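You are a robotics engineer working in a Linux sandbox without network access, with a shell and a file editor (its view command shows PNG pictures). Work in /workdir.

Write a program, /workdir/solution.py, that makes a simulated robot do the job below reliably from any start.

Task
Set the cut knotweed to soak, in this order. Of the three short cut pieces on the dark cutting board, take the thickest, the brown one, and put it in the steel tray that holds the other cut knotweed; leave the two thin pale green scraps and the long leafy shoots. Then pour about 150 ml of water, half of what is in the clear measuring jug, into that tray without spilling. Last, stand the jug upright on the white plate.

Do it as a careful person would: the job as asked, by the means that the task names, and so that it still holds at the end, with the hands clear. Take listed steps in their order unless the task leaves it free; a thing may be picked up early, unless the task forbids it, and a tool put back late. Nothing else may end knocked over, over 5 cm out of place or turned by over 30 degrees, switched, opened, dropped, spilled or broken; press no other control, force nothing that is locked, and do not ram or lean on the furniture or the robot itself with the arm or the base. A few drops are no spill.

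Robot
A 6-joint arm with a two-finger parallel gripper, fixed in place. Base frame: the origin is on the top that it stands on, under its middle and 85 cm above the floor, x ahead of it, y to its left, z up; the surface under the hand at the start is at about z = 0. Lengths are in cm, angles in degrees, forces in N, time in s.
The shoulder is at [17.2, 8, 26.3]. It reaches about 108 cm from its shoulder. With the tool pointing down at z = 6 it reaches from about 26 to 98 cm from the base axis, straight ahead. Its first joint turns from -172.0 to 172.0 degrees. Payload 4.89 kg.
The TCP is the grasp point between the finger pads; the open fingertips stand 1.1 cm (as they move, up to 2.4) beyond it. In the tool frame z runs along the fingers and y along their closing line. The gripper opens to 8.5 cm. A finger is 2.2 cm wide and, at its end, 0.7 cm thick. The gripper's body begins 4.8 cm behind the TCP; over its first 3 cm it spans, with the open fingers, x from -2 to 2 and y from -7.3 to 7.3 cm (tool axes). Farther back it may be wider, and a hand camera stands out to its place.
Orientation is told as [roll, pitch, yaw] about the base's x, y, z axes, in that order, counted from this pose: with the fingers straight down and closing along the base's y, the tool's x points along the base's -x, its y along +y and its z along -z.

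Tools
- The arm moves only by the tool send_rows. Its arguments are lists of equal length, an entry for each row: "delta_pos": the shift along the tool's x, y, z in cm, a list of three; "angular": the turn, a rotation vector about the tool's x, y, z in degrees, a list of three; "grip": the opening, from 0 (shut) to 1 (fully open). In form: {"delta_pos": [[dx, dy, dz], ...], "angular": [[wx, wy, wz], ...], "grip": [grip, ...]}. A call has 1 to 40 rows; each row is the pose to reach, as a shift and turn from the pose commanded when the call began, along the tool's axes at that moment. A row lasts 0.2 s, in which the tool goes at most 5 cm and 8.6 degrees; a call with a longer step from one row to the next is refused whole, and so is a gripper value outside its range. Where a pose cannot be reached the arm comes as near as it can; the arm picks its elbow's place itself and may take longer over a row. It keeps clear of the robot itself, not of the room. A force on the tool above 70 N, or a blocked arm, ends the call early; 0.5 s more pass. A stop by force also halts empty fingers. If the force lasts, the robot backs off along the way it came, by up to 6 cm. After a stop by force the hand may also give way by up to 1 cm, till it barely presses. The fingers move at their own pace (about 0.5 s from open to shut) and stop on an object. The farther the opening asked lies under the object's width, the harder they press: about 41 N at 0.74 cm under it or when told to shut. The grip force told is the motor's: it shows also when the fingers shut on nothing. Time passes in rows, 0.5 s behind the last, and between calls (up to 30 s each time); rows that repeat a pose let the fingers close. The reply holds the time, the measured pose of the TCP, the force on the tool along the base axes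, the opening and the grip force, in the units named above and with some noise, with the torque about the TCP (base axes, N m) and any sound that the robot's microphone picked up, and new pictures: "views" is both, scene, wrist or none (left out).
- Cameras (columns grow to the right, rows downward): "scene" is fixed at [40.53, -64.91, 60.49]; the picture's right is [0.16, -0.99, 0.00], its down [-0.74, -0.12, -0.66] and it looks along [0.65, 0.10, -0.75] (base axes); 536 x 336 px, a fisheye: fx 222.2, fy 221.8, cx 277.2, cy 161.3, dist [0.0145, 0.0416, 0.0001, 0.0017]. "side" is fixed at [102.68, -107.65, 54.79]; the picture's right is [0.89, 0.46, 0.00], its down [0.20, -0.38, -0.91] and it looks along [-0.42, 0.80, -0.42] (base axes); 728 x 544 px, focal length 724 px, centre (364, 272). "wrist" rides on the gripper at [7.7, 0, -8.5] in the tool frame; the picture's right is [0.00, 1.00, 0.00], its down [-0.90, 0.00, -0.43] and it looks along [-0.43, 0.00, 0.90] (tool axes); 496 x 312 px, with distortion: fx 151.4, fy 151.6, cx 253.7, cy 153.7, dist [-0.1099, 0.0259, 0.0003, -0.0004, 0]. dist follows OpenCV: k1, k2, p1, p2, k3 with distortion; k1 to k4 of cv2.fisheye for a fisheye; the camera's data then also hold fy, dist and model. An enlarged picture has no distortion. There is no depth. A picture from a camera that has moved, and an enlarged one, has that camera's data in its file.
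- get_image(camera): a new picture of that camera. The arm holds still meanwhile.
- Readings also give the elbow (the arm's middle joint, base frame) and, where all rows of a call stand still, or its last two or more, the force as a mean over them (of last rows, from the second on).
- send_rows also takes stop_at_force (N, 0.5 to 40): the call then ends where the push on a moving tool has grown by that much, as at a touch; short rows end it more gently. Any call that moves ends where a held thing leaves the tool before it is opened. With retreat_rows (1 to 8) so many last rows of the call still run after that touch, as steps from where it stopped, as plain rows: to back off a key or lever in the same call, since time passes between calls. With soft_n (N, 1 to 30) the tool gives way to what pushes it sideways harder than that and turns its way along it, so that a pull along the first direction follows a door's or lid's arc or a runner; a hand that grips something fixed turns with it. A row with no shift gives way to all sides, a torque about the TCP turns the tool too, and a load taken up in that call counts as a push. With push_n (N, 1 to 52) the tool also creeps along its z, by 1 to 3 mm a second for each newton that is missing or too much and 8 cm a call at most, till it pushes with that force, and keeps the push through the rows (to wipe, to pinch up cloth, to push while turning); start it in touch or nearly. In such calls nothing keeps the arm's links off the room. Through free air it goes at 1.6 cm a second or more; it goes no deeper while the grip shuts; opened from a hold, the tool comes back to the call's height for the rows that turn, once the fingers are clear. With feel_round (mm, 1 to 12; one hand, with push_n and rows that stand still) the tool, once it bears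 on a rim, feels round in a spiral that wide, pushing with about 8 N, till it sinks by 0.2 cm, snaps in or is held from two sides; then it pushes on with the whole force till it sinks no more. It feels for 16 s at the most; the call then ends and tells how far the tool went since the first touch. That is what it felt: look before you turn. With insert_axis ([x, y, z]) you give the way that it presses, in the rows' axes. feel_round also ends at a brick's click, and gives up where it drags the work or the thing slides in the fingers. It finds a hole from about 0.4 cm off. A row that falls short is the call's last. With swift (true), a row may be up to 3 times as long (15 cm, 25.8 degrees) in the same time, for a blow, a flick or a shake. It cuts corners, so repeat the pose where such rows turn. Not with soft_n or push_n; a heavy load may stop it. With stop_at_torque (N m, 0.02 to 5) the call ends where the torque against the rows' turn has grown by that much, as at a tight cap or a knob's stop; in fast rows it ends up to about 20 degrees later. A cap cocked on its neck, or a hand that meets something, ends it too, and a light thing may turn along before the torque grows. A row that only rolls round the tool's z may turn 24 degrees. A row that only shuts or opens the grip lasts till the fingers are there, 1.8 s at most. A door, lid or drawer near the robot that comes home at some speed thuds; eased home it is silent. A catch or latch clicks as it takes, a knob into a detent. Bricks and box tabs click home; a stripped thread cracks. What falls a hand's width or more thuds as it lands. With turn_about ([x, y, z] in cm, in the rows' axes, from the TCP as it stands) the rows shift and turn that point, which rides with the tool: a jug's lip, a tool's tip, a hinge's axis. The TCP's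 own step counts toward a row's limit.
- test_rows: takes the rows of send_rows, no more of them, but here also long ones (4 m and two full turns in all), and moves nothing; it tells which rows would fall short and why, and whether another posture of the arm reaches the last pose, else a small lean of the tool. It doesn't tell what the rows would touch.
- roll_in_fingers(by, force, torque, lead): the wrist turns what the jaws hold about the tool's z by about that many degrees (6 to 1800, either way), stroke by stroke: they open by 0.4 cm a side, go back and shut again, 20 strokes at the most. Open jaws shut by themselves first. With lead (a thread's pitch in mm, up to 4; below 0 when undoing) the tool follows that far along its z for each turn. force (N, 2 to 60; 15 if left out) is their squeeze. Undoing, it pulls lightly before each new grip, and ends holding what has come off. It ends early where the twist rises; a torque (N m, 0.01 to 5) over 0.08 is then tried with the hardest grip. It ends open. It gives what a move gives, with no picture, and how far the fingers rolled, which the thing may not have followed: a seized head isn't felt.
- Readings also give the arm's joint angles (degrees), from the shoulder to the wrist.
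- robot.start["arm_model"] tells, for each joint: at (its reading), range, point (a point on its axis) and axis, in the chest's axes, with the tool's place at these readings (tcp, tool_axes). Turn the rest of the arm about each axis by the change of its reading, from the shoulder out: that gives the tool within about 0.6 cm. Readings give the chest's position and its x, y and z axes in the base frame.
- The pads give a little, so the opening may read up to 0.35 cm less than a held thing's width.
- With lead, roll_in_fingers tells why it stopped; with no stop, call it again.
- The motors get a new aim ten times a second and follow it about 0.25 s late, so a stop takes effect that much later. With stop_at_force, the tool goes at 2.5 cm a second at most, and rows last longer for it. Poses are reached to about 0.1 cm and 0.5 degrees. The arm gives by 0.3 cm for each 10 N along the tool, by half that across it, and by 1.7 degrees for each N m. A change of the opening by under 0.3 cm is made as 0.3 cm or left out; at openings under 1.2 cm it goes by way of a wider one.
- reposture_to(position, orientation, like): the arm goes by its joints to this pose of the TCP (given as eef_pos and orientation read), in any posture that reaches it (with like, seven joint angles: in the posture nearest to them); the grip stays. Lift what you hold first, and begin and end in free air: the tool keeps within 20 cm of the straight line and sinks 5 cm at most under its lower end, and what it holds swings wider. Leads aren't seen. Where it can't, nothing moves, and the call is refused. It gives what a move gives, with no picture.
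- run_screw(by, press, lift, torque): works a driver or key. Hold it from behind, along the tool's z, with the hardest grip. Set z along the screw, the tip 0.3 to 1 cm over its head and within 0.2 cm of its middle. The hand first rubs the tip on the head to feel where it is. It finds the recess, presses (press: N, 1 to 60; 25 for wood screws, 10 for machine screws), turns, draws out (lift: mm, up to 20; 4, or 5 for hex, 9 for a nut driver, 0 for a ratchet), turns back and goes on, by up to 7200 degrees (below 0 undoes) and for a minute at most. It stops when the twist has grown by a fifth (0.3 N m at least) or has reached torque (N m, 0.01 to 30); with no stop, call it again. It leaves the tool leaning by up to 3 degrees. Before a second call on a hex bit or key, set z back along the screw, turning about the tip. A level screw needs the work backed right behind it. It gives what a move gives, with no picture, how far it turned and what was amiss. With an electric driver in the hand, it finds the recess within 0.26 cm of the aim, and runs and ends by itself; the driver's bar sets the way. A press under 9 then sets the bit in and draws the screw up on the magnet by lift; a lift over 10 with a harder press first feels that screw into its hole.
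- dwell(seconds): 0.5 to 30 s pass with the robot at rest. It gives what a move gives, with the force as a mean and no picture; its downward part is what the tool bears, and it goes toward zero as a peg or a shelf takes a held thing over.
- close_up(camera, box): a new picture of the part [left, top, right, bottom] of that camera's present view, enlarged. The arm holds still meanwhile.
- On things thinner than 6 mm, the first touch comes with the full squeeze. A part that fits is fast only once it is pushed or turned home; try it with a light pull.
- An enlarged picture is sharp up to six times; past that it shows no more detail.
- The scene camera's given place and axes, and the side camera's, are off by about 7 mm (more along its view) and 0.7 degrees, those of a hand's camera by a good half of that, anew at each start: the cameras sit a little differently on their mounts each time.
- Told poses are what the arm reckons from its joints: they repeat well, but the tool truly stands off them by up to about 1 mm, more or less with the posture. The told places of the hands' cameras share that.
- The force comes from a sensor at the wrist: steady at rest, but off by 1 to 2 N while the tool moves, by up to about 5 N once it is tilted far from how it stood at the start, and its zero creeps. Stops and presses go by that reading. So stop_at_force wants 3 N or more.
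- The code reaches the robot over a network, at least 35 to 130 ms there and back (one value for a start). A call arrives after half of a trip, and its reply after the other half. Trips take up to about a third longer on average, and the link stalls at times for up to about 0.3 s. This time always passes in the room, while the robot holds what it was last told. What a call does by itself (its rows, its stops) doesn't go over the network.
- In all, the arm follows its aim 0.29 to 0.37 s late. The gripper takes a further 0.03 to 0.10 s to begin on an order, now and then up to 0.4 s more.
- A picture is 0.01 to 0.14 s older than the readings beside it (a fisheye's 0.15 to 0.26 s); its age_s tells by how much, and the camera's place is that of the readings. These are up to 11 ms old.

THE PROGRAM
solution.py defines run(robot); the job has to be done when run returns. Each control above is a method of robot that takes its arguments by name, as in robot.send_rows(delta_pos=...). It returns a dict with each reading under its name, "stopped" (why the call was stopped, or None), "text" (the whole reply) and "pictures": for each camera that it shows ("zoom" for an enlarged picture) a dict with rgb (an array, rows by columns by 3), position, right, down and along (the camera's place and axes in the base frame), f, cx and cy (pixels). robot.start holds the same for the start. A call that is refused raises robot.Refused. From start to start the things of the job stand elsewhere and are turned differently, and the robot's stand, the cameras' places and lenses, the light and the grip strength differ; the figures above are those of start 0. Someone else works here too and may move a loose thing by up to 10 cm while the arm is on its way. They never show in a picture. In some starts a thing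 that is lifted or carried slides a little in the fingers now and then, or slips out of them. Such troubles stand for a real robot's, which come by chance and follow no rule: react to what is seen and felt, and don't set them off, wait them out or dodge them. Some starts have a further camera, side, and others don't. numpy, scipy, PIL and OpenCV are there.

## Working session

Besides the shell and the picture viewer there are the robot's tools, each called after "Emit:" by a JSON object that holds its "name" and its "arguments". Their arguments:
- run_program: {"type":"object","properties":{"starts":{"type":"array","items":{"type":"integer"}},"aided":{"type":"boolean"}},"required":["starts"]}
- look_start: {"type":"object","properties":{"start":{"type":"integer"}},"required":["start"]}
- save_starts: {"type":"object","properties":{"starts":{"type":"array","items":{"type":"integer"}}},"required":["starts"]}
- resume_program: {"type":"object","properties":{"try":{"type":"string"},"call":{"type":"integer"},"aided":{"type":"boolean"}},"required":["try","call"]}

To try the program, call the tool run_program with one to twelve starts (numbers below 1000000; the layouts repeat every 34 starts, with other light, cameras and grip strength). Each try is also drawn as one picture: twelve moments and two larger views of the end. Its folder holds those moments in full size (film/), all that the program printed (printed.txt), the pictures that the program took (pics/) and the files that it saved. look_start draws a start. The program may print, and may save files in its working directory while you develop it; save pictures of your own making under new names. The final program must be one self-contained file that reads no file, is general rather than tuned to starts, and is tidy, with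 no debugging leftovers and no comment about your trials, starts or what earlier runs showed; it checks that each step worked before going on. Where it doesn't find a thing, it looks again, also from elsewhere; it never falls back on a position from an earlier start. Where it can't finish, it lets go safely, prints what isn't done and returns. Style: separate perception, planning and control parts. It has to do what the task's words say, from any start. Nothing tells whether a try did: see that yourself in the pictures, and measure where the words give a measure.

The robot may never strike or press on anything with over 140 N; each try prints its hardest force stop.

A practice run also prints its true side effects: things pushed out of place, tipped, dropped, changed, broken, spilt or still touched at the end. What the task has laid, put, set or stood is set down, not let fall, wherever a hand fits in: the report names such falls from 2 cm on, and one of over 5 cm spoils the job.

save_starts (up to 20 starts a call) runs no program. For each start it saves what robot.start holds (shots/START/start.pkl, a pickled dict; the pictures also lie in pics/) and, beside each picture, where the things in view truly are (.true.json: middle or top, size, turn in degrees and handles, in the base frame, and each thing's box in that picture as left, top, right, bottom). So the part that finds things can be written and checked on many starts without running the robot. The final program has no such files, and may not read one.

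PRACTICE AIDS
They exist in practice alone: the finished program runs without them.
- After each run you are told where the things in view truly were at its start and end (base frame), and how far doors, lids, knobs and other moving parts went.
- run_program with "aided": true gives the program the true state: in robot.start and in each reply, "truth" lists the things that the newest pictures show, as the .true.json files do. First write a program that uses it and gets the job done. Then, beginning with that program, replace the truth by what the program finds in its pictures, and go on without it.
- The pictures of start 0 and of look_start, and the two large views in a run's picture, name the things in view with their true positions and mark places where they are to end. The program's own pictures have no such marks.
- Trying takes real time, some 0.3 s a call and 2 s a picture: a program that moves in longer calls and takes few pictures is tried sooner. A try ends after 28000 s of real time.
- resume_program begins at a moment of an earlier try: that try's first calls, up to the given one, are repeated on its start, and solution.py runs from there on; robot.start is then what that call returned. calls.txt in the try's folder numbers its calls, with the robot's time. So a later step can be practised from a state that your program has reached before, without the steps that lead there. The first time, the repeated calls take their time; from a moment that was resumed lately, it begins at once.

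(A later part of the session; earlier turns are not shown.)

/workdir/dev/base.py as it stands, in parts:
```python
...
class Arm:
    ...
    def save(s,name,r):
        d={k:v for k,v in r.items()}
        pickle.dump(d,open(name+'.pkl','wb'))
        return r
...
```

```bash
cd /workdir && cat src/c_plan.py src/e_job.py
```

```text
def front_of(board):
    """The azimuth of the board's long edge that is nearer to the robot."""
    return min((board.yaw + 90, board.yaw - 90), key=lambda a: gap(board.centre + heading(a), ARM_AXIS))


FINGERTIP = 2.35     # how far the nearly shut fingertips stand beyond the TCP
PIECE_GRIP = 0.5     # the piece's middle is held so far behind the fingertips


def piece_grasp(piece, near_yaw):
    """Fingers down across the piece, the hand turned as little as can be."""
    position = piece.centre + (FINGERTIP - PIECE_GRIP) * UP
    yaws = sorted((piece.yaw, piece.yaw + 180), key=lambda yaw: abs(wrap(yaw - near_yaw)))
    return next(((position, tool_down(yaw)) for yaw in yaws if reachable(position, tool_down(yaw))), None)


def tray_lookout(tray, board):
    """The tool pose from which the hand camera sees the tray past the held piece."""
    away = front_of(board) + 180
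    return tray.centre + 3.5 * heading(away), tray.axes @ tool_down(wrap(away - tray.pose[2]))


def piece_place(tray, contents):
    """The tool pose that lays the piece along the tray, on a free part of its floor.

    The spot is aside from where the water will fall, and halfway up the slope, where it is shallow.
    """
    spots = grid(around(0, 5.5, 0.5), around(0, 3.5, 0.5))
    beyond = np.abs(spots[:, None] - contents[None, :, :2]) - [Piece.length / 2, 2.4]
    room = np.linalg.norm(np.maximum(beyond, 0), axis=-1).min(1, initial=2.0)
    x, y = spots[np.argmax(room + np.abs(spots) @ [0.1, -0.1])]
    position = tray.floor_point(x, y) + tray.axes[:, 2] * (Piece.thickness / 2 + FINGERTIP - PIECE_GRIP)
    half_turn = min((0, 180), key=lambda a: abs(wrap(tray.pose[2] + a - bearing(position - ARM_AXIS))))
    return position, tray.axes @ tool_down(half_turn)


CARRY_HEIGHT = 8.0   # of the jug's foot, over the shoots and the tray
STANDOFF = 6.0       # a hand this far back from its grasp is clear of the jug
JUG_OPENING = 2.6    # lets one finger pass between the handle and the wall
HANDLE_WIDTHS, WALL_WIDTHS = (0.75, 1.3), (0.15, 0.95)   # openings that tell of a good grip


def handle_grasp(foot, yaw):
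    """A level hand with one finger through the handle and the jug's body to its right."""
    along = heading(yaw - 90)
    axes = turn(along, -1.5) @ np.stack([UP, np.cross(along, UP), along], 1)
    return foot + 9.6 * heading(yaw) + 10.2 * UP, axes


def withdrawn(grasp):
    """Where the hand is clear of the jug: behind a level grasp, above any other."""
    return backed(grasp, STANDOFF) if is_level(grasp[1]) else raised(grasp, STANDOFF)


def last_look(grasp):
    """The pose on the way to a grasp from which the hand camera still sees the whole jug."""
    return raised(backed(grasp, 12.0), 4.0) if is_level(grasp[1]) else raised(grasp, 7.0)


def ahead_of(board, points):
    """How far these points lie before the board's front edge."""
    return (points - board.centre) @ heading(front_of(board)) - Board.width / 2


def level_hand_fits(pose, board):
    """Whether a level hand can come to this pose and leave it, low over known free ground only."""
    body = grid([0.0], [-5.0, 5.0], np.linspace(2.0, -TOOL_LENGTH - STANDOFF - 6.0, 9))
    points = pose[0] + body @ pose[1].T
    ahead = ahead_of(board, points)
    nearer = np.linalg.norm((points - ARM_AXIS)[:, :2], axis=1) < gap(board.centre, ARM_AXIS)
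    by_the_board = (nearer | (board.outside(points) < 14.0)) & (ahead > -Board.width / 2 - 4.0)
    poses = (pose, backed(pose, STANDOFF), raised(pose, CARRY_HEIGHT), raised(backed(pose, STANDOFF), 12))
    return bool(np.all((ahead > 0) | by_the_board)) and all(reachable(*each) for each in poses)


def can_take(grasp):
    return reachable(*grasp, spare=1.5) and reachable(*last_look(grasp))


def handle_in_reach(foot, yaw, board):
    grasp = handle_grasp(foot, yaw)
    return level_hand_fits(grasp, board) and can_take(grasp)


def standing_yaw(foot, board):
    """A direction of the handle, well among those with which the jug can be stood here, or None."""
    outward = bearing(foot - ARM_AXIS)
    yaws = [yaw for yaw in around(outward + 90, 80, 4) if level_hand_fits(handle_grasp(foot, yaw), board)]
    return yaws[len(yaws) // 2] if yaws else None


def rim_grasp(foot, azimuth, lean, side):
    """A pinch on the wall at this azimuth, the hand leaning along the wall."""
    out, z = heading(azimuth), Jug.height - 1.7
    axes = turn(np.cross(UP, out), 3.5) @ turn(out, lean) @ tool_down(azimuth + side)
    return foot + (Jug.radius(z) - Jug.wall / 2) * out + z * UP, axes


def free_standing_places(jug, board, plate):
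    """Places on the counter before the board, each with the lift that the jug needs on its way."""
    farthest = max(ahead_of(board, jug.foot), ahead_of(board, plate), 12.0)
    places = at_height(jug.foot, 0.0) + grid(around(0, 50, 2.0), around(0, 50, 2.0), [0.0])
    ahead = ahead_of(board, places)
    for place in places[(ahead >= 8.5) & (ahead <= farthest + 1e-6)]:
        way = np.linspace(jug.foot, place, 25)
        to_plate = np.linalg.norm((way - plate)[:, :2], axis=1) - Plate.radius
        room = np.minimum(to_plate, board.outside(way)) - Jug.foot_radius
        if room[-1] > 2.0 and gap(place, ARM_AXIS) <= max(gap(jug.foot, ARM_AXIS), 82.0):
            yield place, 1.5 if room.min() > 1.0 else 3.5


def rim_pinches(jug):
    """The pinches on the jug's rim that the arm reaches, the most upright first."""
    choices = grid(np.r_[-130:-49:10, 50:131:10], around(0, 40, 5), [90, -90]).tolist()
    choices.sort(key=lambda choice: 5 * abs(choice[1]) + abs(abs(choice[0]) - 85))
    grasps = [rim_grasp(jug.foot, jug.yaw + offset, lean, side) for offset, lean, side in choices]
    return [grasp for grasp in grasps if can_take(grasp)]


def plan_shift(jug, board, plate):
    """How to bring the jug's handle into reach: the rim pinch, the lift, the new place, the turn."""
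    pinches = rim_pinches(jug)[:12]
    goals = [(gap(place, jug.foot) + 0.1 * abs(angle) + 8 * lift, lift, place, angle)
             for place, lift in free_standing_places(jug, board, plate) for angle in around(0, 180, 10)
             if abs(wrap(jug.yaw + angle - bearing(place - ARM_AXIS) - 80)) < 45]
    goals.sort(key=lambda goal: goal[0])
    for leeway in (10, 3):
        for _, lift, place, angle in goals[:2500]:
            if not all(handle_in_reach(place, jug.yaw + angle + off, board) for off in (-leeway, leeway)):
                continue
            for grasp in pinches:
                steps = [Hold(grasp, jug).upright(place, jug.yaw + a) for a in np.linspace(0, angle, 7)]
                swing = yaw_and_lean(*steps[-1])[0] - yaw_and_lean(*grasp)[0]
                if abs(swing - angle) < 1 and all(can_take(step) for step in steps):
                    return grasp, lift, place, angle
    return None


class Hold:
    """How the jug sits in the hand: turns places of the jug into tool poses."""

    def __init__(self, pose, jug):
        self.foot = pose[1].T @ (jug.foot - pose[0])
        self.axes = pose[1].T @ jug.axes

    def tool_pose(self, place, jug_axes, point=np.zeros(3)):
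        """The tool pose that has the jug turned to `jug_axes` and this point of it at `place`."""
        axes = jug_axes @ self.axes.T
        return place - axes @ (self.foot + self.axes @ point), axes

    def upright(self, foot, yaw):
        return self.tool_pose(foot, turn(UP, yaw))

    def jug_at(self, pose):
        foot = pose[0] + pose[1] @ self.foot
        lean_x, lean_y, yaw = Rotation.from_matrix(pose[1] @ self.axes).as_euler("xyz", degrees=True)
        return Jug([foot[0], foot[1], yaw, Jug.floor, foot[2], lean_x, lean_y])


LIP = np.array([-Jug.rim_radius - Jug.spout_reach, 0.0, Jug.height])
WEIR = np.array([-6.40, 0.0, Jug.height])    # the flow dies when the water has sunk to this point


def tilt_to_keep(volume):
    """The tilt at which the jug holds just this much."""
    cells = grid(around(0, 6, 0.2), around(0, 6, 0.2), np.arange(Jug.floor + 0.05, Jug.height, 0.1))
    cells = cells[np.hypot(cells[:, 0], cells[:, 1]) < Jug.radius(cells[:, 2]) - Jug.wall]
    tilts = np.arange(85.0, 20.0, -1.0)
    kept = [0.004 * np.sum((cells - WEIR) @ [np.sin(a), 0, np.cos(a)] < 0) for a in np.radians(tilts)]
    return float(np.interp(volume, kept, tilts))


def pour_pose(hold, tray, yaw, tilt):
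    """The tool pose with the lip over the tray's middle and the foot just clear of the tray."""
    a = np.radians(tilt)
    foot_below_lip = Jug.height * np.cos(a) + (LIP[0] + Jug.foot_radius) * np.sin(a)
    height = max(np.interp(tilt, [0, 45], [CARRY_HEIGHT, 6.5]) + foot_below_lip, 8.5)
    return hold.tool_pose(at_height(tray.centre + heading(yaw), height),
                          turn(UP, yaw) @ turn([0, 1, 0], -tilt), LIP)


def pour_yaw(hold, tray, board):
    """The handle's direction for pouring, as nearly along the tray as the wrist easily allows."""
    for swing in range(0, 90, 5):
        yaw = front_of(board) - 90 - swing
        poses = [pour_pose(hold, tray, yaw, tilt) for tilt in (0, 40, 80)]
        if all(reachable(*pose) and abs(solve_arm(*pose)[0][4]) > 40 for pose in poses):
            return yaw
    return None


def can_carry(hold, *stops):
    """Whether the upright jug can be carried straight through these stops, each a foot and a yaw."""
    poses = [hold.upright(*stop) for stop in stops]
    return all(reachable(*pose, 0.5) for start, end in zip(poses, poses[1:])
               for pose in path_between(start, end, 5.0, 10.0, pivot=hold.foot))


def outlook(hold, camera, outline, start, goal, board):
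    """The stop on the jug's way from which the hand camera sees an outline whole and large, or None."""
    middle, farthest = outline.mean(0), max(ahead_of(board, start[0]), ahead_of(board, goal[0]), 12.0)
    options = []
    for swing, back, aside in grid(around(0, 75, 15), np.arange(4, 37, 4.0), around(0, 36, 4.0)):
        yaw = goal[1] + swing
        foot = at_height(middle - back * heading(yaw - 90) + aside * heading(yaw), goal[0][2])
        pose = hold.upright(foot, yaw)
        if not (-0.6 * Board.width < ahead_of(board, foot) < farthest + 2.0
                and ahead_of(board, backed(pose, TOOL_LENGTH)[0]) > -Board.width):
            continue
        points = (outline[::4] - pose[0]) @ pose[1]
        clear = camera.clear(points)
        if clear.mean() < 0.5:
            continue
        pixels = camera.project(points[clear]).astype(np.float32)
        through_jug = np.mean(pixels[:, 0] > camera.centre[0])
        quality = 2 * clear.mean() + 0.3 * np.log(cv2.contourArea(pixels)) - 0.2 * through_jug
        detour = gap(start[0], foot) + gap(foot, goal[0]) + 0.2 * (abs(swing) + abs(wrap(yaw - start[1])))
        options.append((quality - 0.006 * detour, (foot, yaw)))
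    options.sort(key=lambda option: -option[0])
    return next((stop for _, stop in options if can_carry(hold, start, stop, goal)), None)


# ======================================================================================
# The job
# ======================================================================================

ASKED_VOLUME = 150.0
VOLUME_TOLERANCE = 30.0
PIECE_CARRY_HEIGHT = 9.0    # of the TCP: the piece just clears the shoots and the tray's rim


def in_reach(points):
    distance = np.linalg.norm((points - ARM_AXIS)[..., :2], axis=-1)
    return (distance > 32) & (distance < 120)


class Job:
    def __init__(self, arm):
        self.arm = arm
        self.board = self.tray = self.contents = self.plate = None
        self.piece_home = None  # the pose in which the piece was taken, while it is held
        self.jug = None         # the jug as it last stood
        self.hold = None        # how the jug sits in the hand, while it is held
        self.to_keep = None     # the water that is to stay in the jug
        self.undone = ["put the thick piece in the tray", "pour half of the water into the tray",
                       "stand the jug on the plate"]

    # ---- looking -----------------------------------------------------------------------

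    def survey(self):
        """Finds the board and the tray, and from these views how the hand camera truly sits."""
        for direction in (-15, -40, 0, -65, -15):
            aim = 62 * heading(direction)
            overview = self.arm.look_from(aim, 225, 15, 42)
            board = overview and find_board([overview], aim, 50)
            if not board:
                continue
            front = front_of(board)
            behind = board.centre - 18 * heading(front)
            views = [self.arm.look_from(board.centre, front, 10, 32, 19),
                     self.arm.look_from(board.centre, front - 90, 35, 32, 17),
                     self.arm.look_from(behind, front - 90, 15, 27, 15),
                     self.arm.look_from(board.centre, front - 180, 10, 30, 17),
                     self.arm.look_from(behind, front, 15, 27, 15)]
            of_tray = [view for view in (views[4], views[2]) if view]
            views = [view for view in views if view] + [overview]
            mount = calibrate_mount(views, board.centre - 5 * heading(front))
            note('mount',mount)
            if mount is None:
                continue
            self.arm.mount = mount
            for view in views:
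                view.set_mount(mount)
            self.board = find_board([views[0], overview], board.centre, 32)
            if self.board:
                if not self.take_tray_from(of_tray, behind):
                    self.locate_tray(behind)
                return
        raise Trouble("the cutting board was not found")

    def take_tray_from(self, views, aim):
        """Notes the tray and what lies in it. Returns whether these views show it."""
        if len(views) < 2:
            return False
        guesses = find_outline(views[0], Tray.rim + 4 * UP, aim, 28, np.arange(-90, 90, 3.0), 3)
        tray = fit_tray([Edges(view) for view in views], guesses)
        contents = tray_contents(views[0], tray) if tray else []
        if len(contents) < 50:
            return False
        self.tray, self.contents = tray, contents
        return True

    def locate_tray(self, aim):
        front = front_of(self.board)
        for shift in (0, 12, -12):
            target = at_height(aim, 3.0) + shift * heading(front + 90)
            views = [self.arm.look_from(target, front + swing, 15, 32, 22) for swing in (0, -90)]
            if self.take_tray_from([view for view in views if view], target):
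                return
        raise Trouble("the steel tray was not found")

    def relocate_tray(self):
        """Looks for the tray anew. Returns whether it is still in its old place."""
        before = self.tray.centre
        self.locate_tray(before)
        return gap(before, self.tray.centre) < 0.8

    def piece_in(self, view, centre, half):
        """The thick piece outside the tray, on the board or on the counter beside it."""
        def allowed(points):
            return (self.board.outside(points) < 12) & ~self.tray.covers(points, 0.3)
< truncated lines 314-335 >
... 0)[2] + Piece.thickness / 2
        for swing in (0, -90):
            view = self.arm.look_from(self.tray.centre, front_of(self.board) + swing, 15, 27, 15)
            if view and find_piece(view, self.tray.centre, 14, height, allowed):
                return True
        return False

    def look_along_counter(self, more):
        """Views of the counter before the board, and the middle of what they show."""
        front = front_of(self.board)
        middle, along = at_height(self.board.centre, 0) + 28 * heading(front), heading(front + 90)
        stops = ((-20, 15), (10, 30), (40, 30)) if more else ((5, 15), (33, 15))
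        views = [self.arm.look_from(middle + shift * along, front, slant, 42) for shift, slant in stops]
        return [view for view in views if view], middle + 20 * along

    def views_around(self, place):
        toward_robot, target, views = bearing(ARM_AXIS - place), at_height(place, 1.0), []
        for swing, slant in ((40, 45), (-40, 45), (0, 30), (-100, 40)):
            view = len(views) < 3 and self.arm.look_from(target, toward_robot + swing, slant, 33, 13.5)
            if view:
                views.append(view)
        return views

    def jug_in(self, views, guess, yaws=np.arange(-180, 180, 2.0)):
        if len(views) < 2:
            return None
        floor = Board.top if self.board.outside(guess) == 0 else 0.0
        if self.plate is not None and gap(guess, self.plate) < 5.0:
            floor = Plate.floor
        return fit_jug([Edges(view) for view in views], guess, floor, yaws)

    def locate_jug(self):
        """The jug, looked for first where it last stood and then all along the counter."""
        if self.jug and self.plate is not None:
            jug = self.jug_in(self.views_around(self.jug.foot), self.jug.foot)
            if jug:
                return jug
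        for more in (False, False, True):
            views, middle = self.look_along_counter(more)
            plate = find_plate(views, middle, 60)
            self.plate = self.plate if plate is None else plate
            for guess in spot_water(views, middle, 60, in_reach, 3 if more else 1):
                jug = self.jug_in(self.views_around(guess), guess)
                if jug and self.plate is not None:
                    return jug
        raise Trouble("the jug or the plate was not found")

    # ---- the piece ---------------------------------------------------------------------

    def holds_piece(self):
        if not 0.95 < self.arm.opening < 2.0:
            self.piece_home = None
        return self.piece_home is not None

    def pick_piece(self, piece):
        """Comes down on the piece, following it if it is moved. Returns whether it is held."""
        arm = self.arm
        grasp = piece_grasp(piece, arm.yaw)
        for _ in range(4):
            if grasp is None:
                raise Trouble("the piece is out of reach")
            arm.travel(raised(grasp, 7.0))
            before, piece = piece, self.piece_in(arm.look_closely(piece.centre, 7.0), piece.centre, 8)
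            if piece is None:
                return False
            grasp = piece_grasp(piece, arm.yaw)
            if grasp and piece.lies_like(before):
                break
        else:
            return False
        arm.move(raised(grasp, 2.5), opening=2.7)
        if not arm.feel_to(grasp, 0.3, 4.0):
            arm.set_opening(2.0, 1.4, 0.6)
            self.piece_home = arm.pose
        note('gripped',arm.opening,arm.reading['grip_force'])
        if self.holds_piece():
            return True
        arm.set_opening(2.7)
        arm.move(raised(arm.pose, 6.0))
        return False

    def carry_piece(self, pose):
        """Carries the piece low to above this pose. Returns whether it is still held."""
        arm = self.arm
        try:
            arm.rise_to(raised(self.piece_home, 1.5))
            if self.holds_piece():
                arm.move((at_height(arm.pose[0], PIECE_CARRY_HEIGHT), arm.pose[1]), step=2.0)
                arm.move((at_height(pose[0], PIECE_CARRY_HEIGHT), pose[1]), step=3.0, ease=True)
        except Trouble:
            arm.rest(0.5)
            if self.holds_piece():
                raise
        return self.holds_piece()

    def set_piece_down(self, pose):
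        arm = self.arm
        arm.follow(path_between(arm.pose, raised(pose, 1.2), 1.5, 4.0))
        touched = arm.feel_to(raised(pose, -0.6), 0.12)
        note('piece down',touched,arm.pose[0]-pose[0],arm.opening,arm.reading['ft_force'])
        arm.set_opening(1.6, 2.0, 2.6)
        self.piece_home = None
        arm.move(raised(arm.pose, 7.0), step=2.0)

    def put_piece_back(self):
        if self.carry_piece(self.piece_home):
            self.set_piece_down(self.piece_home)

    def put_piece_in_tray(self):
        """Ends with the piece seen lying in the tray."""
        tray_is_sure = False
        for _ in range(6):
            piece = self.locate_piece()
            if piece is None:
                if self.piece_is_in_tray():
                    return
                raise Trouble("the thick piece was not found")
            if not (self.pick_piece(piece) and self.carry_piece(tray_lookout(self.tray, self.board))):
                continue
            if not (tray_is_sure or tray_stayed(self.arm.look(), self.tray)):
                self.put_piece_back()
                tray_is_sure = self.relocate_tray()
                continue
            place = piece_place(self.tray, self.contents)
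            if self.carry_piece(place):
                self.set_piece_down(place)
            if self.piece_is_in_tray():
                return
        raise Trouble("the thick piece could not be carried to the tray")

    # ---- the jug -----------------------------------------------------------------------

    def holds_jug(self):
        if self.arm.opening < 0.15:
            self.hold = None
        return self.hold is not None

    def grip_jug(self, grasp, widths, is_sure):
        """Feels its way to the grasp and shuts the fingers. Returns whether they hold the jug.

        A last look makes sure that the jug is still there, unless it was found there twice.
        """
        arm = self.arm
        arm.travel(last_look(grasp), JUG_OPENING if is_level(grasp[1]) else FULL_OPENING)
        if not (is_sure or jug_stayed(arm.look(), self.jug)):
            return False
        arm.move(withdrawn(grasp), step=2.0, opening=JUG_OPENING)
        if not arm.feel_to(grasp, 0.4, 5.0):
            arm.set_opening(2.2, 1.8, 1.4, 0.0, 0.0)
            note('jug gripped',arm.opening,arm.reading['grip_force'],arm.reading['ft_force'],arm.pose[0]-grasp[0])
            if widths[0] < arm.opening < widths[1]:
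                self.hold = Hold(arm.pose, self.jug)
                return True
        self.release_jug()
        return False

    def release_jug(self):
        self.hold = None
        self.arm.set_opening(1.5, 2.0, JUG_OPENING)
        self.arm.move(withdrawn(self.arm.pose), step=1.0)

    def carry_jug(self, foot, yaw, step=2.0):
        self.arm.move(self.hold.upright(foot, yaw), step, 5.0, ease=True, pivot=self.hold.foot)
        if not self.holds_jug():
            raise Trouble("the jug slipped out of the fingers")

    def set_jug_down(self, foot, yaw):
        """Lowers the jug till it is felt to stand, lets go and draws the hand out."""
        arm = self.arm
        if self.hold.jug_at(arm.pose).foot[2] > foot[2] + 2.6:
            self.carry_jug(foot + 2.5 * UP, yaw, 1.0)
        touched = arm.feel_to(self.hold.upright(foot - 1.0 * UP, yaw), 0.16, 4.0)
        note('jug down',touched,self.hold.jug_at(arm.pose).foot-foot,arm.opening,arm.reading['ft_force'])
        self.jug = self.jug.stood_at(foot, yaw)
        self.release_jug()

    def put_jug_back(self):
        held = self.hold.jug_at(self.arm.pose)
        height = CARRY_HEIGHT if is_level(self.arm.pose[1]) else held.foot[2]
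        self.carry_jug(at_height(held.foot, height), held.yaw)
        self.carry_jug(at_height(self.jug.foot, height), self.jug.yaw)
        self.set_jug_down(self.jug.foot, self.jug.yaw)

    def shift_jug(self, is_sure):
        """Takes the jug by its rim, just off the counter, to where its handle is in reach."""
        jug = self.jug
        plan = plan_shift(jug, self.board, self.plate)
        if plan is None:
            raise Trouble("the jug is out of reach")
        grasp, lift, place, angle = plan
        note('shift',lift,place-jug.foot,angle,'lean',np.linalg.norm(yaw_and_lean(*grasp)[1]))
        if not self.grip_jug(grasp, WALL_WIDTHS, is_sure):
            return
        try:
            self.carry_jug(jug.foot + lift * UP, jug.yaw, 0.7)
            self.carry_jug(at_height(place, jug.foot[2] + lift), jug.yaw, 1.5)
            self.carry_jug(at_height(place, jug.foot[2] + lift), jug.yaw + angle)
            self.set_jug_down(place, jug.yaw + angle)
        except Trouble:
            self.arm.rest(0.5)
            if self.holds_jug():
                raise
            self.release_jug()

    def take_jug(self):
        """Ends with the jug held by its handle, lifted above where it stood."""
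        last_seen = None
        for _ in range(7):
            jug = self.jug = self.locate_jug()
            is_sure, last_seen = last_seen is not None and jug.stands_like(last_seen), jug
            if not handle_in_reach(jug.foot, jug.yaw, self.board):
                self.shift_jug(is_sure)
            elif self.grip_jug(handle_grasp(jug.foot, jug.yaw), HANDLE_WIDTHS, is_sure):
                self.carry_jug(at_height(jug.foot, CARRY_HEIGHT), jug.yaw, 1.0)
                return
        raise Trouble("the jug could not be gripped")

    def look_on_the_way(self, outline, goal):
        """Carries the jug to a stop before the goal, and returns a view of the outline from there."""
        arm = self.arm
        held = self.hold.jug_at(arm.pose)
        stop = outlook(self.hold, arm.camera, outline, (held.foot, held.yaw), goal, self.board)
        if stop is None:
            raise Trouble("there is no way to carry the jug")
        self.carry_jug(*stop)
        return arm.look()

    def tip_jug(self, yaw):
        """Tips the jug about its lip, slowly once the water runs, till it holds what is to stay."""
        first, last = tilt_to_keep(self.jug.water) - 5.0, tilt_to_keep(self.to_keep)
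        note('pour',self.jug.water,self.to_keep,first,last)
        there = np.r_[np.linspace(0, first, 24)[1:], np.arange(first, last, 0.35), last]
        back = np.r_[last - 1, np.linspace(last - 3, 0, 22), 0]
        self.arm.go([pour_pose(self.hold, self.tray, yaw, tilt) for tilt in there])
        self.arm.rest(5.0)
        probe(self,'tipped')
        self.arm.go([pour_pose(self.hold, self.tray, yaw, tilt) for tilt in back])

    def pour_water(self):
        """Takes the jug to the tray and pours, once the tray is seen to be where it was found."""
        tray_is_sure = False
        for _ in range(3):
            self.take_jug()
            if self.to_keep is None:
                self.to_keep = self.jug.water - (ASKED_VOLUME + self.jug.water / 2) / 2
            yaw = pour_yaw(self.hold, self.tray, self.board)
            if yaw is None:
                raise Trouble("the tray is out of reach")
            goal = self.hold.jug_at(pour_pose(self.hold, self.tray, yaw, 0.0)).foot, yaw
            view = self.look_on_the_way(self.tray.outline, goal)
            note('TRAYVIEW',self.tray.pose)
            if tray_is_sure or tray_stayed(view, self.tray):
                self.carry_jug(*goal)
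                self.tip_jug(yaw)
                return
            self.put_jug_back()
            tray_is_sure = self.relocate_tray()
        raise Trouble("the tray did not stay in one place")

    def place_on_plate(self):
        """The jug's foot and yaw on the plate."""
        foot = self.plate + Plate.floor * UP
        yaw = standing_yaw(foot, self.board)
        if yaw is None:
            raise Trouble("the plate is out of reach")
        return foot, yaw

    def stand_jug_on_plate(self):
        """Ends with the jug seen standing in the middle of the plate."""
        plate_is_sure = False
        for _ in range(4):
            if not self.holds_jug():
                self.take_jug()
            foot, yaw = self.place_on_plate()
            view = self.look_on_the_way(self.plate + Plate.outline, (at_height(foot, CARRY_HEIGHT), yaw))
            note('PLATEVIEW',self.plate)
            plate = find_plate([view], self.plate, 24)
            if plate is None and not plate_is_sure:
                self.put_jug_back()
                self.plate, plate_is_sure = None, True
                continue
            if plate is not None and gap(plate, self.plate) > 0.8:
                self.plate = plate
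                foot, yaw = self.place_on_plate()
            self.carry_jug(at_height(foot, CARRY_HEIGHT), yaw)
            self.set_jug_down(foot, yaw)
            views = self.views_around(foot)
            plate = find_plate(views, foot, 22)
            self.plate = self.plate if plate is None else plate
            self.jug = self.jug_in(views, foot, around(yaw, 16, 2.0)) or self.locate_jug()
            if gap(self.jug.foot, self.plate) < 2.5:
                return
        raise Trouble("the jug could not be stood on the plate")

    # ---- the whole ---------------------------------------------------------------------

    def work(self):
        """The three steps. The water is measured again on the plate, and a short pour is made up."""
        self.survey()
        self.put_piece_in_tray()
        self.undone.pop(0)
        self.pour_water()
        pouring = self.undone.pop(0)
        self.stand_jug_on_plate()
        if self.jug.water > self.to_keep + VOLUME_TOLERANCE:
            self.undone.insert(0, pouring)
            self.pour_water()
            self.stand_jug_on_plate()
        self.undone = [] if abs(self.jug.water - self.to_keep) < VOLUME_TOLERANCE else [pouring]
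        self.arm.rise_to(above(self.arm.pose, 30.0))

    def let_go(self):
        """Sets down what is still held where it was taken, and draws the hand clear."""
        if self.holds_jug():
            self.put_jug_back()
        elif self.holds_piece():
            self.put_piece_back()
        elif is_level(self.arm.pose[1]):
            self.release_jug()
        self.arm.rise_to(above(self.arm.pose))


def run(robot):
    job = Job(Arm(robot))
    try:
        job.work()
    except Exception as trouble:    # whatever went wrong, nothing may stay in the hand
        print(f"Stopped: {trouble}.")
        try:
            job.let_go()
        except (Trouble, robot.Refused) as further:
            print(f"Could not let go and withdraw: {further}.")
    if job.undone:
        print("Not done: " + "; ".join(job.undone) + ".")
    else:
        print(f"Done. About {job.jug.water:.0f} ml are left in the jug.")
```

```bash
cd /workdir && python3 -c "
from PIL import Image
import glob
d='runs/036_start141/'
for f in sorted(glob.glob(d+'film/*')): print(f, Image.open(f).size)
a=Image.open(d+'film/09_172s.png'); b=Image.open(d+'film/11_224s.png'); c=Image.open(d+'film/00_0s.png')
W,H=a.size
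box=(0,int(H*0.2),int(W*0.55),int(H*0.85))
ims=[x.crop(box).resize((660,490),Image.LANCZOS) for x in (c,a,b)]
ims.append(Image.open(d+'pics/104_wrist.png').resize((660,415),Image.LANCZOS))
o=Image.new('RGB',(1320,980))
for k,i in enumerate(ims): o.paste(i,((k%2)*660,(k//2)*490))
o.save('dev/s141_a.png')
"; ls dev | head -80; ls *.py *.sh
```

```text
runs/036_start141/film/00_0s.png (640, 400)
runs/036_start141/film/01_21s.png (640, 400)
runs/036_start141/film/02_37s.png (640, 400)
runs/036_start141/film/03_58s.png (640, 400)
runs/036_start141/film/04_72s.png (640, 400)
runs/036_start141/film/05_88s.png (640, 400)
runs/036_start141/film/06_101s.png (640, 400)
runs/036_start141/film/07_121s.png (640, 400)
runs/036_start141/film/08_138s.png (640, 400)
runs/036_start141/film/09_172s.png (640, 400)
runs/036_start141/film/10_198s.png (640, 400)
runs/036_start141/film/11_224s.png (640, 400)
base.py
collect1.py
collect2.py
dv.py
exp_b.py
exp_c.py
fake.py
final_v23.py
final_v34.py
fitjug0.py
hook.py
hop.py
layouts.pkl
mc.py
mounts10.pkl
movers.py
movers2.py
p1.py
p2.py
p3.py
p4.py
plan_all.py
q1.py
q2.py
q3.py
q4.py
q5.py
q6.py
room.py
s141_a.png
sl.py
t0.py
t_cal.py
t_cal2.py
t_find.py
t_jug.py
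turnover.py
w1.py
w2.py
w3.py
w4.py
w5.py
w6.py
mk.sh
mkfake.py
mkfinal.py
mkhop.py
mont.py
solution.py
tools_list.py
```

View /workdir/dev/s141_a.png

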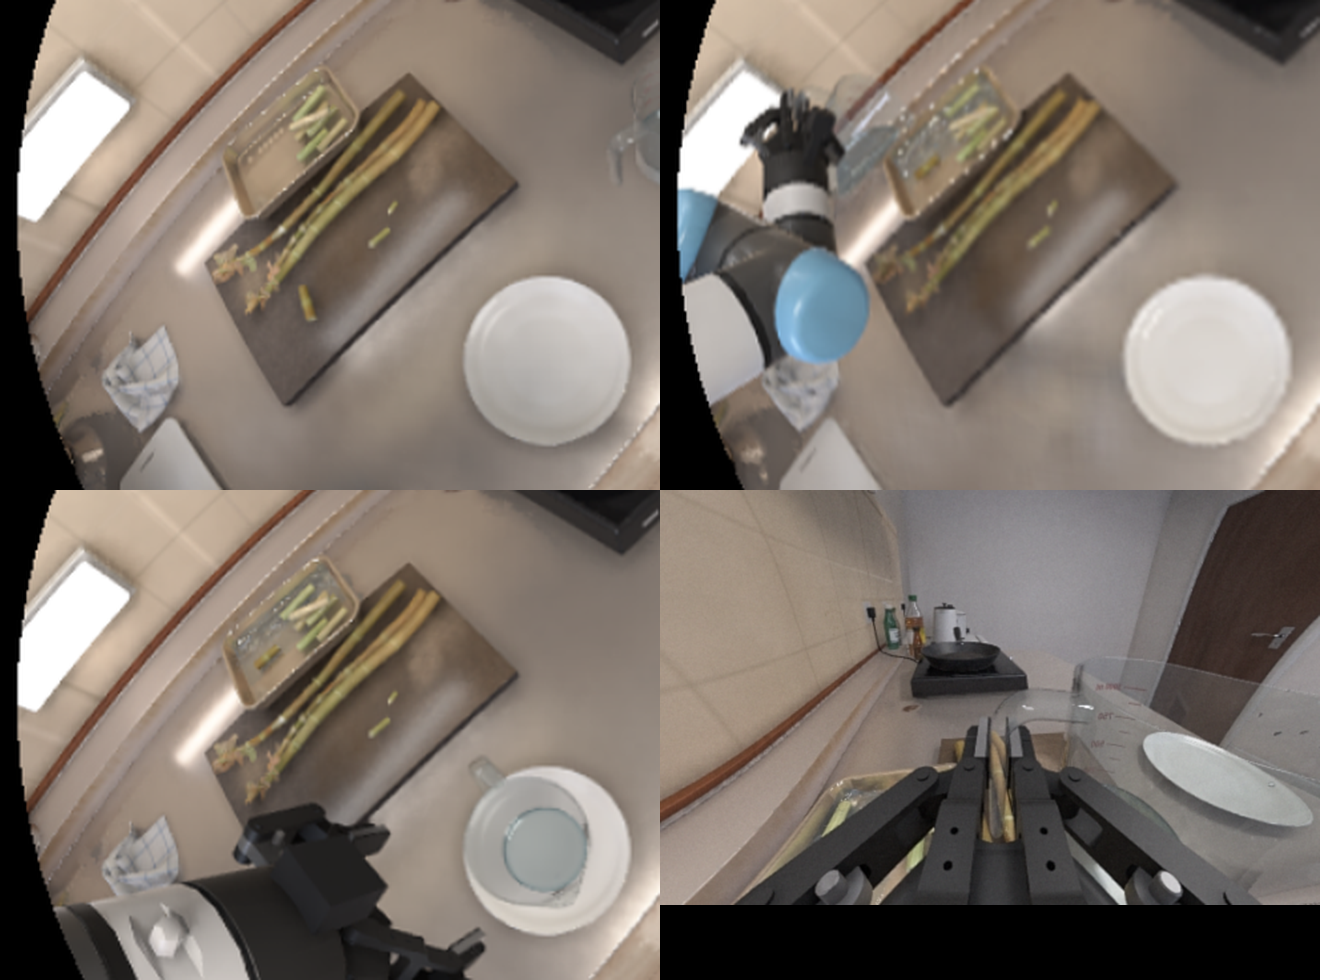

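```bash
cd /workdir && cat mk.sh mkhop.py mkfinal.py; cat dev/hook.py dev/hop.py; cat src/d_control.py; sed -n 1,75p src/b4_things.py
```

```text
cd /workdir; cat src/*.py dev/hook.py > solution.py; python3 -c "import ast;ast.parse(open(\"solution.py\").read())"
import sys,pickle,os
P=pickle.load(open('/workdir/dev/layouts.pkl','rb'))
plan=[(P[int(a.split(':')[0])%34]['measuring jug']['centre'],[float(v) for v in a.split(':')[1].split(',')]) for a in sys.argv[1:]]
os.system('sh /workdir/mk.sh'); open('/workdir/solution.py','a').write(open('/workdir/dev/hop.py').read()+'PLAN=%r\n'%plan)
import glob,re,ast
s=''.join(open(f).read().strip('\n')+'\n\n\n' for f in sorted(glob.glob('/workdir/src/*.py'))).rstrip()+'\n'
s=s.replace("        touched = arm.feel_to(","        arm.feel_to(")
s=''.join(l for l in s.splitlines(True) if not re.match(r'\s*(note|probe|after_rows)\(',l)).replace('CHUNK[0]','MOST_ROWS')
ast.parse(s); assert 'note(' not in s and 'touched =' not in s
open('/workdir/solution.py','w').write(s); print(len(s.splitlines()),'lines; longest',max(map(len,s.splitlines())))


import pickle,traceback
np.set_printoptions(precision=2,suppress=True,linewidth=200)
LOG=[]; NOTES=[]; STATE={'t':0,'n':0}
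def _f(x):
    if isinstance(x,(float,np.floating)): return '%.2f'%x
    return "("+" ".join(_f(y) for y in x)+")" if isinstance(x,(list,tuple)) else str(x)
def note(*a): NOTES.append('[%d %.0f] '%(STATE['n'],STATE['t'])+' '.join(_f(x) for x in a))
def _truth(r,name):
    T=r.get('truth') or []; T=T['things'] if isinstance(T,dict) else T
    return next((t for t in T if t['name']==name),None)
def probe(job,name,held=None):
    arm=job.arm
    if 'truth' not in arm.robot.start: return
    t=_truth(arm.robot.get_image(camera='wrist'),'measuring jug') if name!='check' else _truth(LOG[-1],'measuring jug')
    LOG[-1]['hold']=(job.hold.jug_at(arm.pose).pose,name,arm.pose)
    if not t: return
    for j,n in((job.hold.jug_at(arm.pose),'exp'),(held,'fit')):
        if j: note('  ',name,j.axes.T@(np.array(t['centre'])-j.foot-j.axes@[1.35,0,7.27]),'tilt',t['tilt'],'vs',np.degrees(np.arccos(min(1,j.axes[2,2]))),'yaw',wrap(t['yaw']-j.yaw),'open',arm.opening)
CHUNK=[40]; JOB=[]; FINE=False
def after_rows(arm):
    job=JOB[0] if JOB else None
    held=job is not None and job.hold is not None
    CHUNK[0]=10 if held and FINE else 40
    if held and FINE: probe(job,'f z%.0f'%job.hold.jug_at(arm.pose).foot[2]); LOG[-1]['pic']=LOG[-1]['pic'] if STATE['n']%3==0 else None
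_init=Job.__init__
def _i(s,a): _init(s,a); JOB.append(s)
Job.__init__=_i
class Proxy:
    def __init__(s,r): s.r=r; s.start=r.start; s.Refused=r.Refused; s.last=r.start
    def __getattr__(s,n):
        def f(**k):
            r=getattr(s.r,n)(**k); STATE['n']+=1
            if 'time_s' in r: STATE['t']=r['time_s']; s.last=r
            if r.get('stopped') and 'as much as was asked' not in r['stopped']: note('STOP',r['stopped'][:110])
            if n in('get_image','close_up'):
                LOG.append(dict(name=str(STATE['n']),pic=list(r['pictures'].values())[0],truth=r.get('truth'),last={q:s.last[q] for q in('eef_pos','orientation','opening','time_s')}))
            return r
        return f
_run=run
def run(robot):
    try: _run(Proxy(robot))
    except Exception: note(traceback.format_exc()); print('CRASH',traceback.format_exc()[-300:])
    open('notes.txt','w').write('\n'.join(NOTES)+'\n')
    pickle.dump(LOG,open('log.pkl','wb'))


SPOT=[None]
def piece_place(tray, contents, near_yaw):
    x,y,cross=SPOT[0]
    sy=-np.sign(tray.axes[2,1]); sx=-np.sign(contents[:,0].mean())
    position = tray.floor_point(x*sx, y*sy) + tray.axes[:, 2] * (Piece.thickness / 2 + FINGERTIP - PIECE_GRIP)
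    quarter = min((0,180) if cross else (90, -90), key=lambda q: abs(wrap(tray.pose[2] + q - near_yaw+5)))
    return position, tray.axes @ tool_down(quarter)
def where(r):
    T=r.get('truth') or []; T=T['things'] if isinstance(T,dict) else T
    p=[t for t in T if t['name']=='knotweed piece' and t['size'][0]==4.9]; t=_truth(r,'steel tray')
    if not p or not t: return None
    d=np.array(p[0]['centre'])-t['centre']
    return np.array([d@heading(-52),d@heading(38),p[0]['centre'][2],(p[0]['yaw']+52+45)%180-45,p[0]['tilt']])
_work=Job.work
def work(s):
    _work(s); a=s.arm
    note('HOP spot',SPOT[0])
    last=None
    for e in LOG:
        w=where(e)
        if w is not None and abs(w[0])<10 and abs(w[1])<8 and w[2]<3.5 and (last is None or np.abs(w-last)[:2].max()>0.25): note('HOP seen',e['last']['time_s'],w); last=w
    a.look_from(s.tray.centre,front_of(s.board),15,30)
    n=0
    for k in range(160):
        r=a.robot.r.dwell(seconds=3.0); w=where(r)
        if w is None:
            w2=where(a.robot.r.get_image(camera='wrist'))
            if w is None or np.abs(w2-w).max()>0.3: note('HOP stale',w,w2)
            w=w2
        if last is None or np.abs(w-last)[:2].max()>0.25 or abs(w[3]-last[3])>5: note('HOP move',r['time_s'],w); n+=1
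        last=w
    note('HOP end',last); print('moves',n)
Job.work=work
_run2=run
def run(robot):
    c=_truth(robot.start,'measuring jug')['centre']
    SPOT[0]=min(PLAN,key=lambda p:gap(p[0],c))[1]; _run2(robot)


# ======================================================================================
# Control
# ======================================================================================

FULL_OPENING = 8.5
MOST_ROWS = 40
OUT_OF_REACH = "a pose is out of reach"


class Trouble(Exception):
    """A step didn't work."""


class OutOfReach(Trouble):
    """The arm fell short of a pose."""


class Arm:
    """Moves the tool by poses in the base frame, and takes pictures with the hand camera."""

    def __init__(self, robot):
        self.robot = robot
        self.grip = min(robot.start["opening"] / FULL_OPENING, 1.0)
        self.mount = np.zeros(6)
        self.take_reading(robot.start)
        self.camera = View(robot.start["pictures"]["wrist"], opening=1.0).in_frame(self.pose)

    def take_reading(self, reading):
        self.reading = reading
        self.opening = reading["opening"]
        axes = Rotation.from_euler("xyz", reading["orientation"], degrees=True).as_matrix() @ TOOL_DOWN
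        self.pose = (np.array(reading["eef_pos"], float), axes)
        self.angles = np.delete(reading["joint angles"], 2)     # the third one is no real joint

    @property
    def yaw(self):
        return bearing(-self.pose[1][:, 0])

    @staticmethod
    def rows(start, path):
        """The first poses of a path that fit into one call, as its shifts and turns."""
        position, axes = start
        turns = [to_rotvec(axes.T @ row[1]) for row in path[:CHUNK[0]]]
        count = next((k for k, angles in enumerate(turns) if np.linalg.norm(angles) > 165), len(turns))
        return {"delta_pos": [(axes.T @ (row[0] - position)).tolist() for row in path[:count]],
                "angular": [angles.tolist() for angles in turns[:count]]}

    def follow(self, path, grips=None, **options):
        """Goes through these poses, one a row. Returns why it was stopped, or None."""
        grips = [self.grip] * len(path) if grips is None else [float(grip) for grip in grips]
        start = self.pose
        while path:
            rows = self.rows(start, path)
            count = len(rows["angular"])
            self.take_reading(self.robot.send_rows(**rows, grip=grips[:count], **options))
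            self.grip = grips[count - 1]
            after_rows(self)
            if self.reading["stopped"]:
                return self.reading["stopped"]
            if "out of reach" in self.reading["text"]:
                note(self.reading['text'][:400])
                return OUT_OF_REACH
            start, path, grips = path[count - 1], path[count:], grips[count:]
        return None

    def go(self, path, opening=None):
        """Follows a path that has to be free."""
        stopped = self.follow(path, None if opening is None else [opening / FULL_OPENING] * len(path))
        if stopped:
            raise (OutOfReach if stopped == OUT_OF_REACH else Trouble)(f"the arm was stopped: {stopped}")

    def move(self, pose, step=4.0, turn_step=8.0, opening=None, **shape):
        self.go(path_between(self.pose, pose, step, turn_step, **shape) + [pose], opening)

    def rise_to(self, pose):
        if pose[0][2] > self.pose[0][2] + 0.3:
            self.move(pose)

    def swing_to(self, pose):
        """Goes to a high pose by the joints, and turns the wrist over on the way if it has to."""
        goal = solve_arm(*pose)[0]
        before, after = (WRIST_TURNOVER * [1, 1, 1, 1, np.sign(q[4]), 1] for q in (self.angles, goal))
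        self.rise_to(above(self.pose))
        self.go(path_by_joints(self.angles, before))
        if before[4] != after[4]:
            position, axes = tool_pose_of(after)
            orientation = Rotation.from_matrix(axes @ TOOL_DOWN.T).as_euler("xyz", degrees=True)
            self.take_reading(self.robot.reposture_to(
                position=position.tolist(), orientation=orientation.tolist(),
                like=np.insert(after, 2, 0.0).tolist()))
            if self.angles[4] * after[4] < 0:
                raise Trouble("the wrist did not turn over")
        self.go(path_by_joints(self.angles, goal))

    def cross_to(self, pose, opening):
        """Goes to above a pose by straight lines. Returns whether the arm could follow them."""
        first, *legs = route(self.pose, pose)
        try:
            self.rise_to(first)
            for leg in legs:
                self.move(leg, opening=opening)
        except OutOfReach:
            return False
        return True

    def travel(self, pose, opening=FULL_OPENING):
        """Goes to a pose with an empty hand, above everything on the counter."""
        if is_level(pose[1]) != (self.angles[4] < 0) or not self.cross_to(pose, opening):
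            self.swing_to(above(pose))
        if np.linalg.norm(pose[0] - self.pose[0]) > 0.3 or abs(self.opening - opening) > 0.3:
            self.move(pose, opening=opening)

    def feel_to(self, pose, step, force=3.0):
        """Goes slowly toward a pose. Returns whether it touched something on the way."""
        return bool(self.follow(path_between(self.pose, pose, step, 2.0), stop_at_force=force))

    def set_opening(self, *openings):
        """Takes the fingers through these openings, one a row, and lets them settle."""
        grips = [np.clip(opening / FULL_OPENING, 0, 1) for opening in openings + openings[-1:] * 2]
        self.follow([self.pose] * len(grips), grips)

    def rest(self, seconds):
        self.take_reading(self.robot.dwell(seconds=seconds))

    def look(self):
        picture = self.robot.get_image(camera="wrist")["pictures"]["wrist"]
        return View(picture, self.mount, self.opening)

    def look_closely(self, target, radius):
        """An enlarged picture that shows at least `radius` around the target."""
        view, target = self.camera, self.pose[1].T @ (target - self.pose[0])
        size = np.array([view.width, view.height])
        share = np.clip(2 * view.focal[1] * radius / np.linalg.norm(target - view.position) / view.height,
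                        0.17, 0.99)
        half = share * size / 2
        middle = np.clip(view.project(target), half, size - half)
        box = [int(edge) for edge in (*(middle - half), *(middle + half))]
        picture = self.robot.close_up(camera="wrist", box=box)["pictures"]["zoom"]
        return View(picture, self.mount, self.opening)

    def look_from(self, target, azimuth, slant, distance, radius=None):
        """Goes to a viewpoint and takes a picture, enlarged if a radius is given."""
        pose = view_pose(target, azimuth, slant, distance)
        if pose is None:
            return None
        try:
            self.travel(pose)
        except OutOfReach:
            pass    # the camera's pose is known wherever it came to rest
        return self.look() if radius is None else self.look_closely(target, radius)
def outline_score(edges, outline):
    """Scores rows of x, y, yaw by the edges that the views show along a level outline."""
    tangents = tangents_of(outline)

    def score(trials):
        points, along = placed(outline, trials), placed(tangents, trials * [0, 0, 1])
        return np.mean([edge.along(points, along).mean(1) for edge in edges], 0)
    return score


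def brighter_inside(views, outline, pose, margin):
    """From -1, darker just inside an outline than just outside all round, to 1, brighter."""
    inward = np.cross(UP, tangents_of(outline))
    rings = placed(np.stack([outline + margin * inward, outline - margin * inward]), np.array([pose] * 2))
    steps = []
    for view in views:
        inside, outside = np.log(grey(view.sample(view.rgb, rings)) + 8.0)
        steps.append(np.tanh((inside - outside) / 0.1) * view.clear(rings).all(0))
    return float(np.mean(steps))


def yellowness(rgb):
    """High on knotweed; low on grey, white and reddish brown."""
    red, green, blue = np.moveaxis(np.log(rgb + 6.0), -1, 0)
    return (green - blue) - 0.5 * (red - green)


class Board:
    length, width, top = 44.0, 27.0, 1.9
    outline = rounded_rectangle(length, width, 0.3) + top * UP

    def __init__(self, pose):
        self.centre, self.yaw = at_height(pose, self.top), float(pose[2])

    def local(self, points):
        return (np.asarray(points, float) - self.centre) @ turn(UP, self.yaw)

    def outside(self, points):
        """How far these points lie outside the board's edge, 0 if over it."""
        beyond = np.abs(self.local(points)[..., :2]) - [self.length / 2, self.width / 2]
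        return np.linalg.norm(np.maximum(beyond, 0), axis=-1)


def find_board(views, centre, half):
    """The dark rectangle with knotweed on it, or None."""
    score = outline_score([Edges(view) for view in views], Board.outline)
    face = grid(around(0, 20, 0.5), around(0, 12, 0.5), [Board.top + 0.7])
    best, best_value = None, 0.55
    for guess in find_outline(views[0], Board.outline, centre, half, np.arange(-90, 90, 2.0), 8):
        pose, value = climb(score, guess, [0.4, 0.4, 1.0])
        value -= 0.4 * brighter_inside(views, Board.outline, pose, 1.5)
        colour = yellowness(views[0].sample(views[0].rgb, placed(face, pose[None])))
        if value > best_value and np.percentile(colour, 95) - np.median(colour) > 0.1:
            best, best_value = Board(pose), value
    note('board',best and best.centre,best_value)
    return best


class Tray:
    """The steel tray. Its pose is x, y, yaw, the rim's height, and its two slopes."""

    length, width, corner, depth = 23.5, 19.6, 3.2, 2.7
    floor_length, floor_width = 19.5, 15.5
    rim = rounded_rectangle(length, width, corner)
    inner_rim = rounded_rectangle(length - 1.1, width - 1.1, corner - 0.55)

    def __init__(self, pose):
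        self.pose = np.asarray(pose, float)
        self.axes = self.rotations(self.pose[None])[0]
        self.centre = at_height(pose, pose[3])
        self.outline = self.centre + self.rim @ self.axes.T

    @staticmethod
    def rotations(poses):
        return Rotation.from_euler("xyz", poses[:, [4, 5, 2]], degrees=True).as_matrix()
```

```bash
cd /workdir && cat > solution.py <<'EOF'
def run(robot):
    print(robot.start.get("text", "")[:900])
EOF
```

```text
(no output)
```

Emit:
{"name": "resume_program", "arguments": {"try": "036_start141", "call": 78}}

```text
start 141: the program ran to its end; ended at 178 s after 0 calls; force stops 0; side effects: jug is still touched; picture: runs/037_start141/film.png
truly, at the start (base frame, cm): knotweed piece middle [53.7, -9.8, 2.6], turned 23.0 degrees; steel tray middle [79.0, -3.0, 2.6], turned -52.0 degrees; measuring jug middle [69.7, -59.4, 7.3], turned 119.0 degrees; side plate middle [44.9, -41.9, 1.0], turned 52.0 degrees
truly, at the end (base frame, cm): knotweed piece middle [75.5, 1.0, 2.1], turned -52.0 degrees; steel tray middle [79.1, -3.0, 2.6], turned -52.0 degrees; measuring jug middle [74.9, 5.9, 15.1], turned 114.0 degrees; side plate middle [44.9, -41.9, 1.0], turned 52.0 degrees; leafy tip of the split knotweed shoot middle [60.2, 5.1, 2.9], turned 112.0 degrees; fifth length of the split knotweed shoot middle [61.6, 0.6, 2.4], turned 113.0 degrees; fourth length of the split knotweed shoot middle [63.3, -2.4, 2.5], turned 123.0 degrees; third length of the split knotweed shoot middle [67.0, -7.0, 2.6], turned 131.0 degrees; leafy tip of the slender knotweed shoot middle [59.1, -4.7, 3.4], turned 159.0 degrees; sixth length of the slender knotweed shoot middle [62.3, -6.5, 2.6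], turned 152.0 degrees; knotweed piece middle [77.7, -7.7, 2.6], turned -47.0 degrees; knotweed piece middle [81.9, -6.8, 3.4], turned -78.0 degrees; leafy tip of the stout knotweed shoot middle [55.1, -1.0, 2.8], turned 134.0 degrees; fifth length of the slender knotweed shoot middle [63.9, -7.7, 2.5], turned 135.0 degrees; sixth length of the stout knotweed shoot middle [58.5, -5.4, 2.6], turned 136.0 degrees; knotweed piece middle [82.4, -6.2, 1.9], turned -38.0 degrees
truly, parts that move: induction plate heat dial turns from 210 (shut) to 0 (open) degrees: 210 at the start, 210 to 210 on the way, 210 at the end
time_s: 177.8
eef_pos: [71.5, 13.18, 18.19]
orientation: [93.5, 88.4, -62.0]
ft_force: [-2.2, 1.1, 2.7]
torque: [-0.08, 0.89, -0.3]
opening: 0.96
grip_force: 23.5
joint angles: [-13.8, 31.8, 0.0, 119.1, 61.1, -51.7, -1.5]
elbow: [27.89, -4.69, 62.39]
joints allow a turn about the tool's z of: [170.0, -170.0]
chest position: [0.02, -0.0, 26.3]
chest axes: [[1.0, 0.0, -0.0001], [0.0, 1.0, 0.0], [0.0001, 0.0, 1.0]]
```

Emit:
{"name": "resume_program", "arguments": {"try": "036_start141", "call": 86}}

```text
start 141: the program ran to its end; ended at 204 s after 0 calls; force stops 0; side effects: spilled 6 ml or g; something was spilt; picture: runs/038_start141/film.png
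truly, at the start (base frame, cm): knotweed piece middle [53.7, -9.8, 2.6], turned 23.0 degrees; steel tray middle [79.0, -3.0, 2.6], turned -52.0 degrees; measuring jug middle [69.7, -59.4, 7.3], turned 119.0 degrees; side plate middle [44.9, -41.9, 1.0], turned 52.0 degrees
truly, at the end (base frame, cm): knotweed piece middle [75.5, 1.1, 2.1], turned -52.0 degrees; steel tray middle [79.1, -3.0, 2.6], turned -52.0 degrees; measuring jug middle [46.1, -41.2, 7.9], turned 30.0 degrees; side plate middle [44.9, -41.9, 1.0], turned 52.0 degrees; thin knotweed offcut middle [61.8, -20.4, 2.3], turned 126.0 degrees; knotweed stub middle [65.9, -22.1, 2.3], turned 143.0 degrees; cutting board middle [64.4, -14.2, 1.0], turned -51.0 degrees; third length of the stout knotweed shoot middle [68.8, -15.7, 2.8], turned 130.0 degrees; second length of the stout knotweed shoot middle [72.1, -19.8, 2.8], turned 127.0 degrees; fourth length of the stout knotweed shoot middle [65.5, -11.8, 2.8], turned 133.0 degrees; fifth length of the stout knotweed shoot middle [62.1, -8.7, 2.7], turned 140.0 degrees; third length of the slender knotweed shoot middle [69.1, -13.3, 2.6], turned 130.0 degrees; second length of the slender knotweed shoot middle [73.2, -18.1, 2.7], turned 131.0 degrees; fourth length of the slender knotweed shoot middle [66.0, -9.9, 2.5], turned 135.0 degrees; sixth length of the stout knotweed shoot middle [58.5, -5.4, 2.6], turned 136.0 degrees; leafy tip of the slender knotweed shoot middle [59.1, -4.7, 3.4], turned 159.0 degrees
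time_s: 204.0
eef_pos: [49.92, -31.89, 22.0]
orientation: [97.4, 88.0, -141.7]
ft_force: [-6.2, -3.5, 2.1]
torque: [0.33, 0.12, 0.95]
opening: 2.61
grip_force: 0.1
joint angles: [-43.1, 17.5, 0.0, 135.5, 63.3, -106.1, -2.1]
elbow: [15.79, -8.19, 66.79]
joints allow a turn about the tool's z of: [170.0, -170.0]
chest position: [0.02, -0.0, 26.3]
chest axes: [[1.0, 0.0, 0.0], [0.0, 1.0, 0.0], [0.0, 0.0, 1.0]]
```

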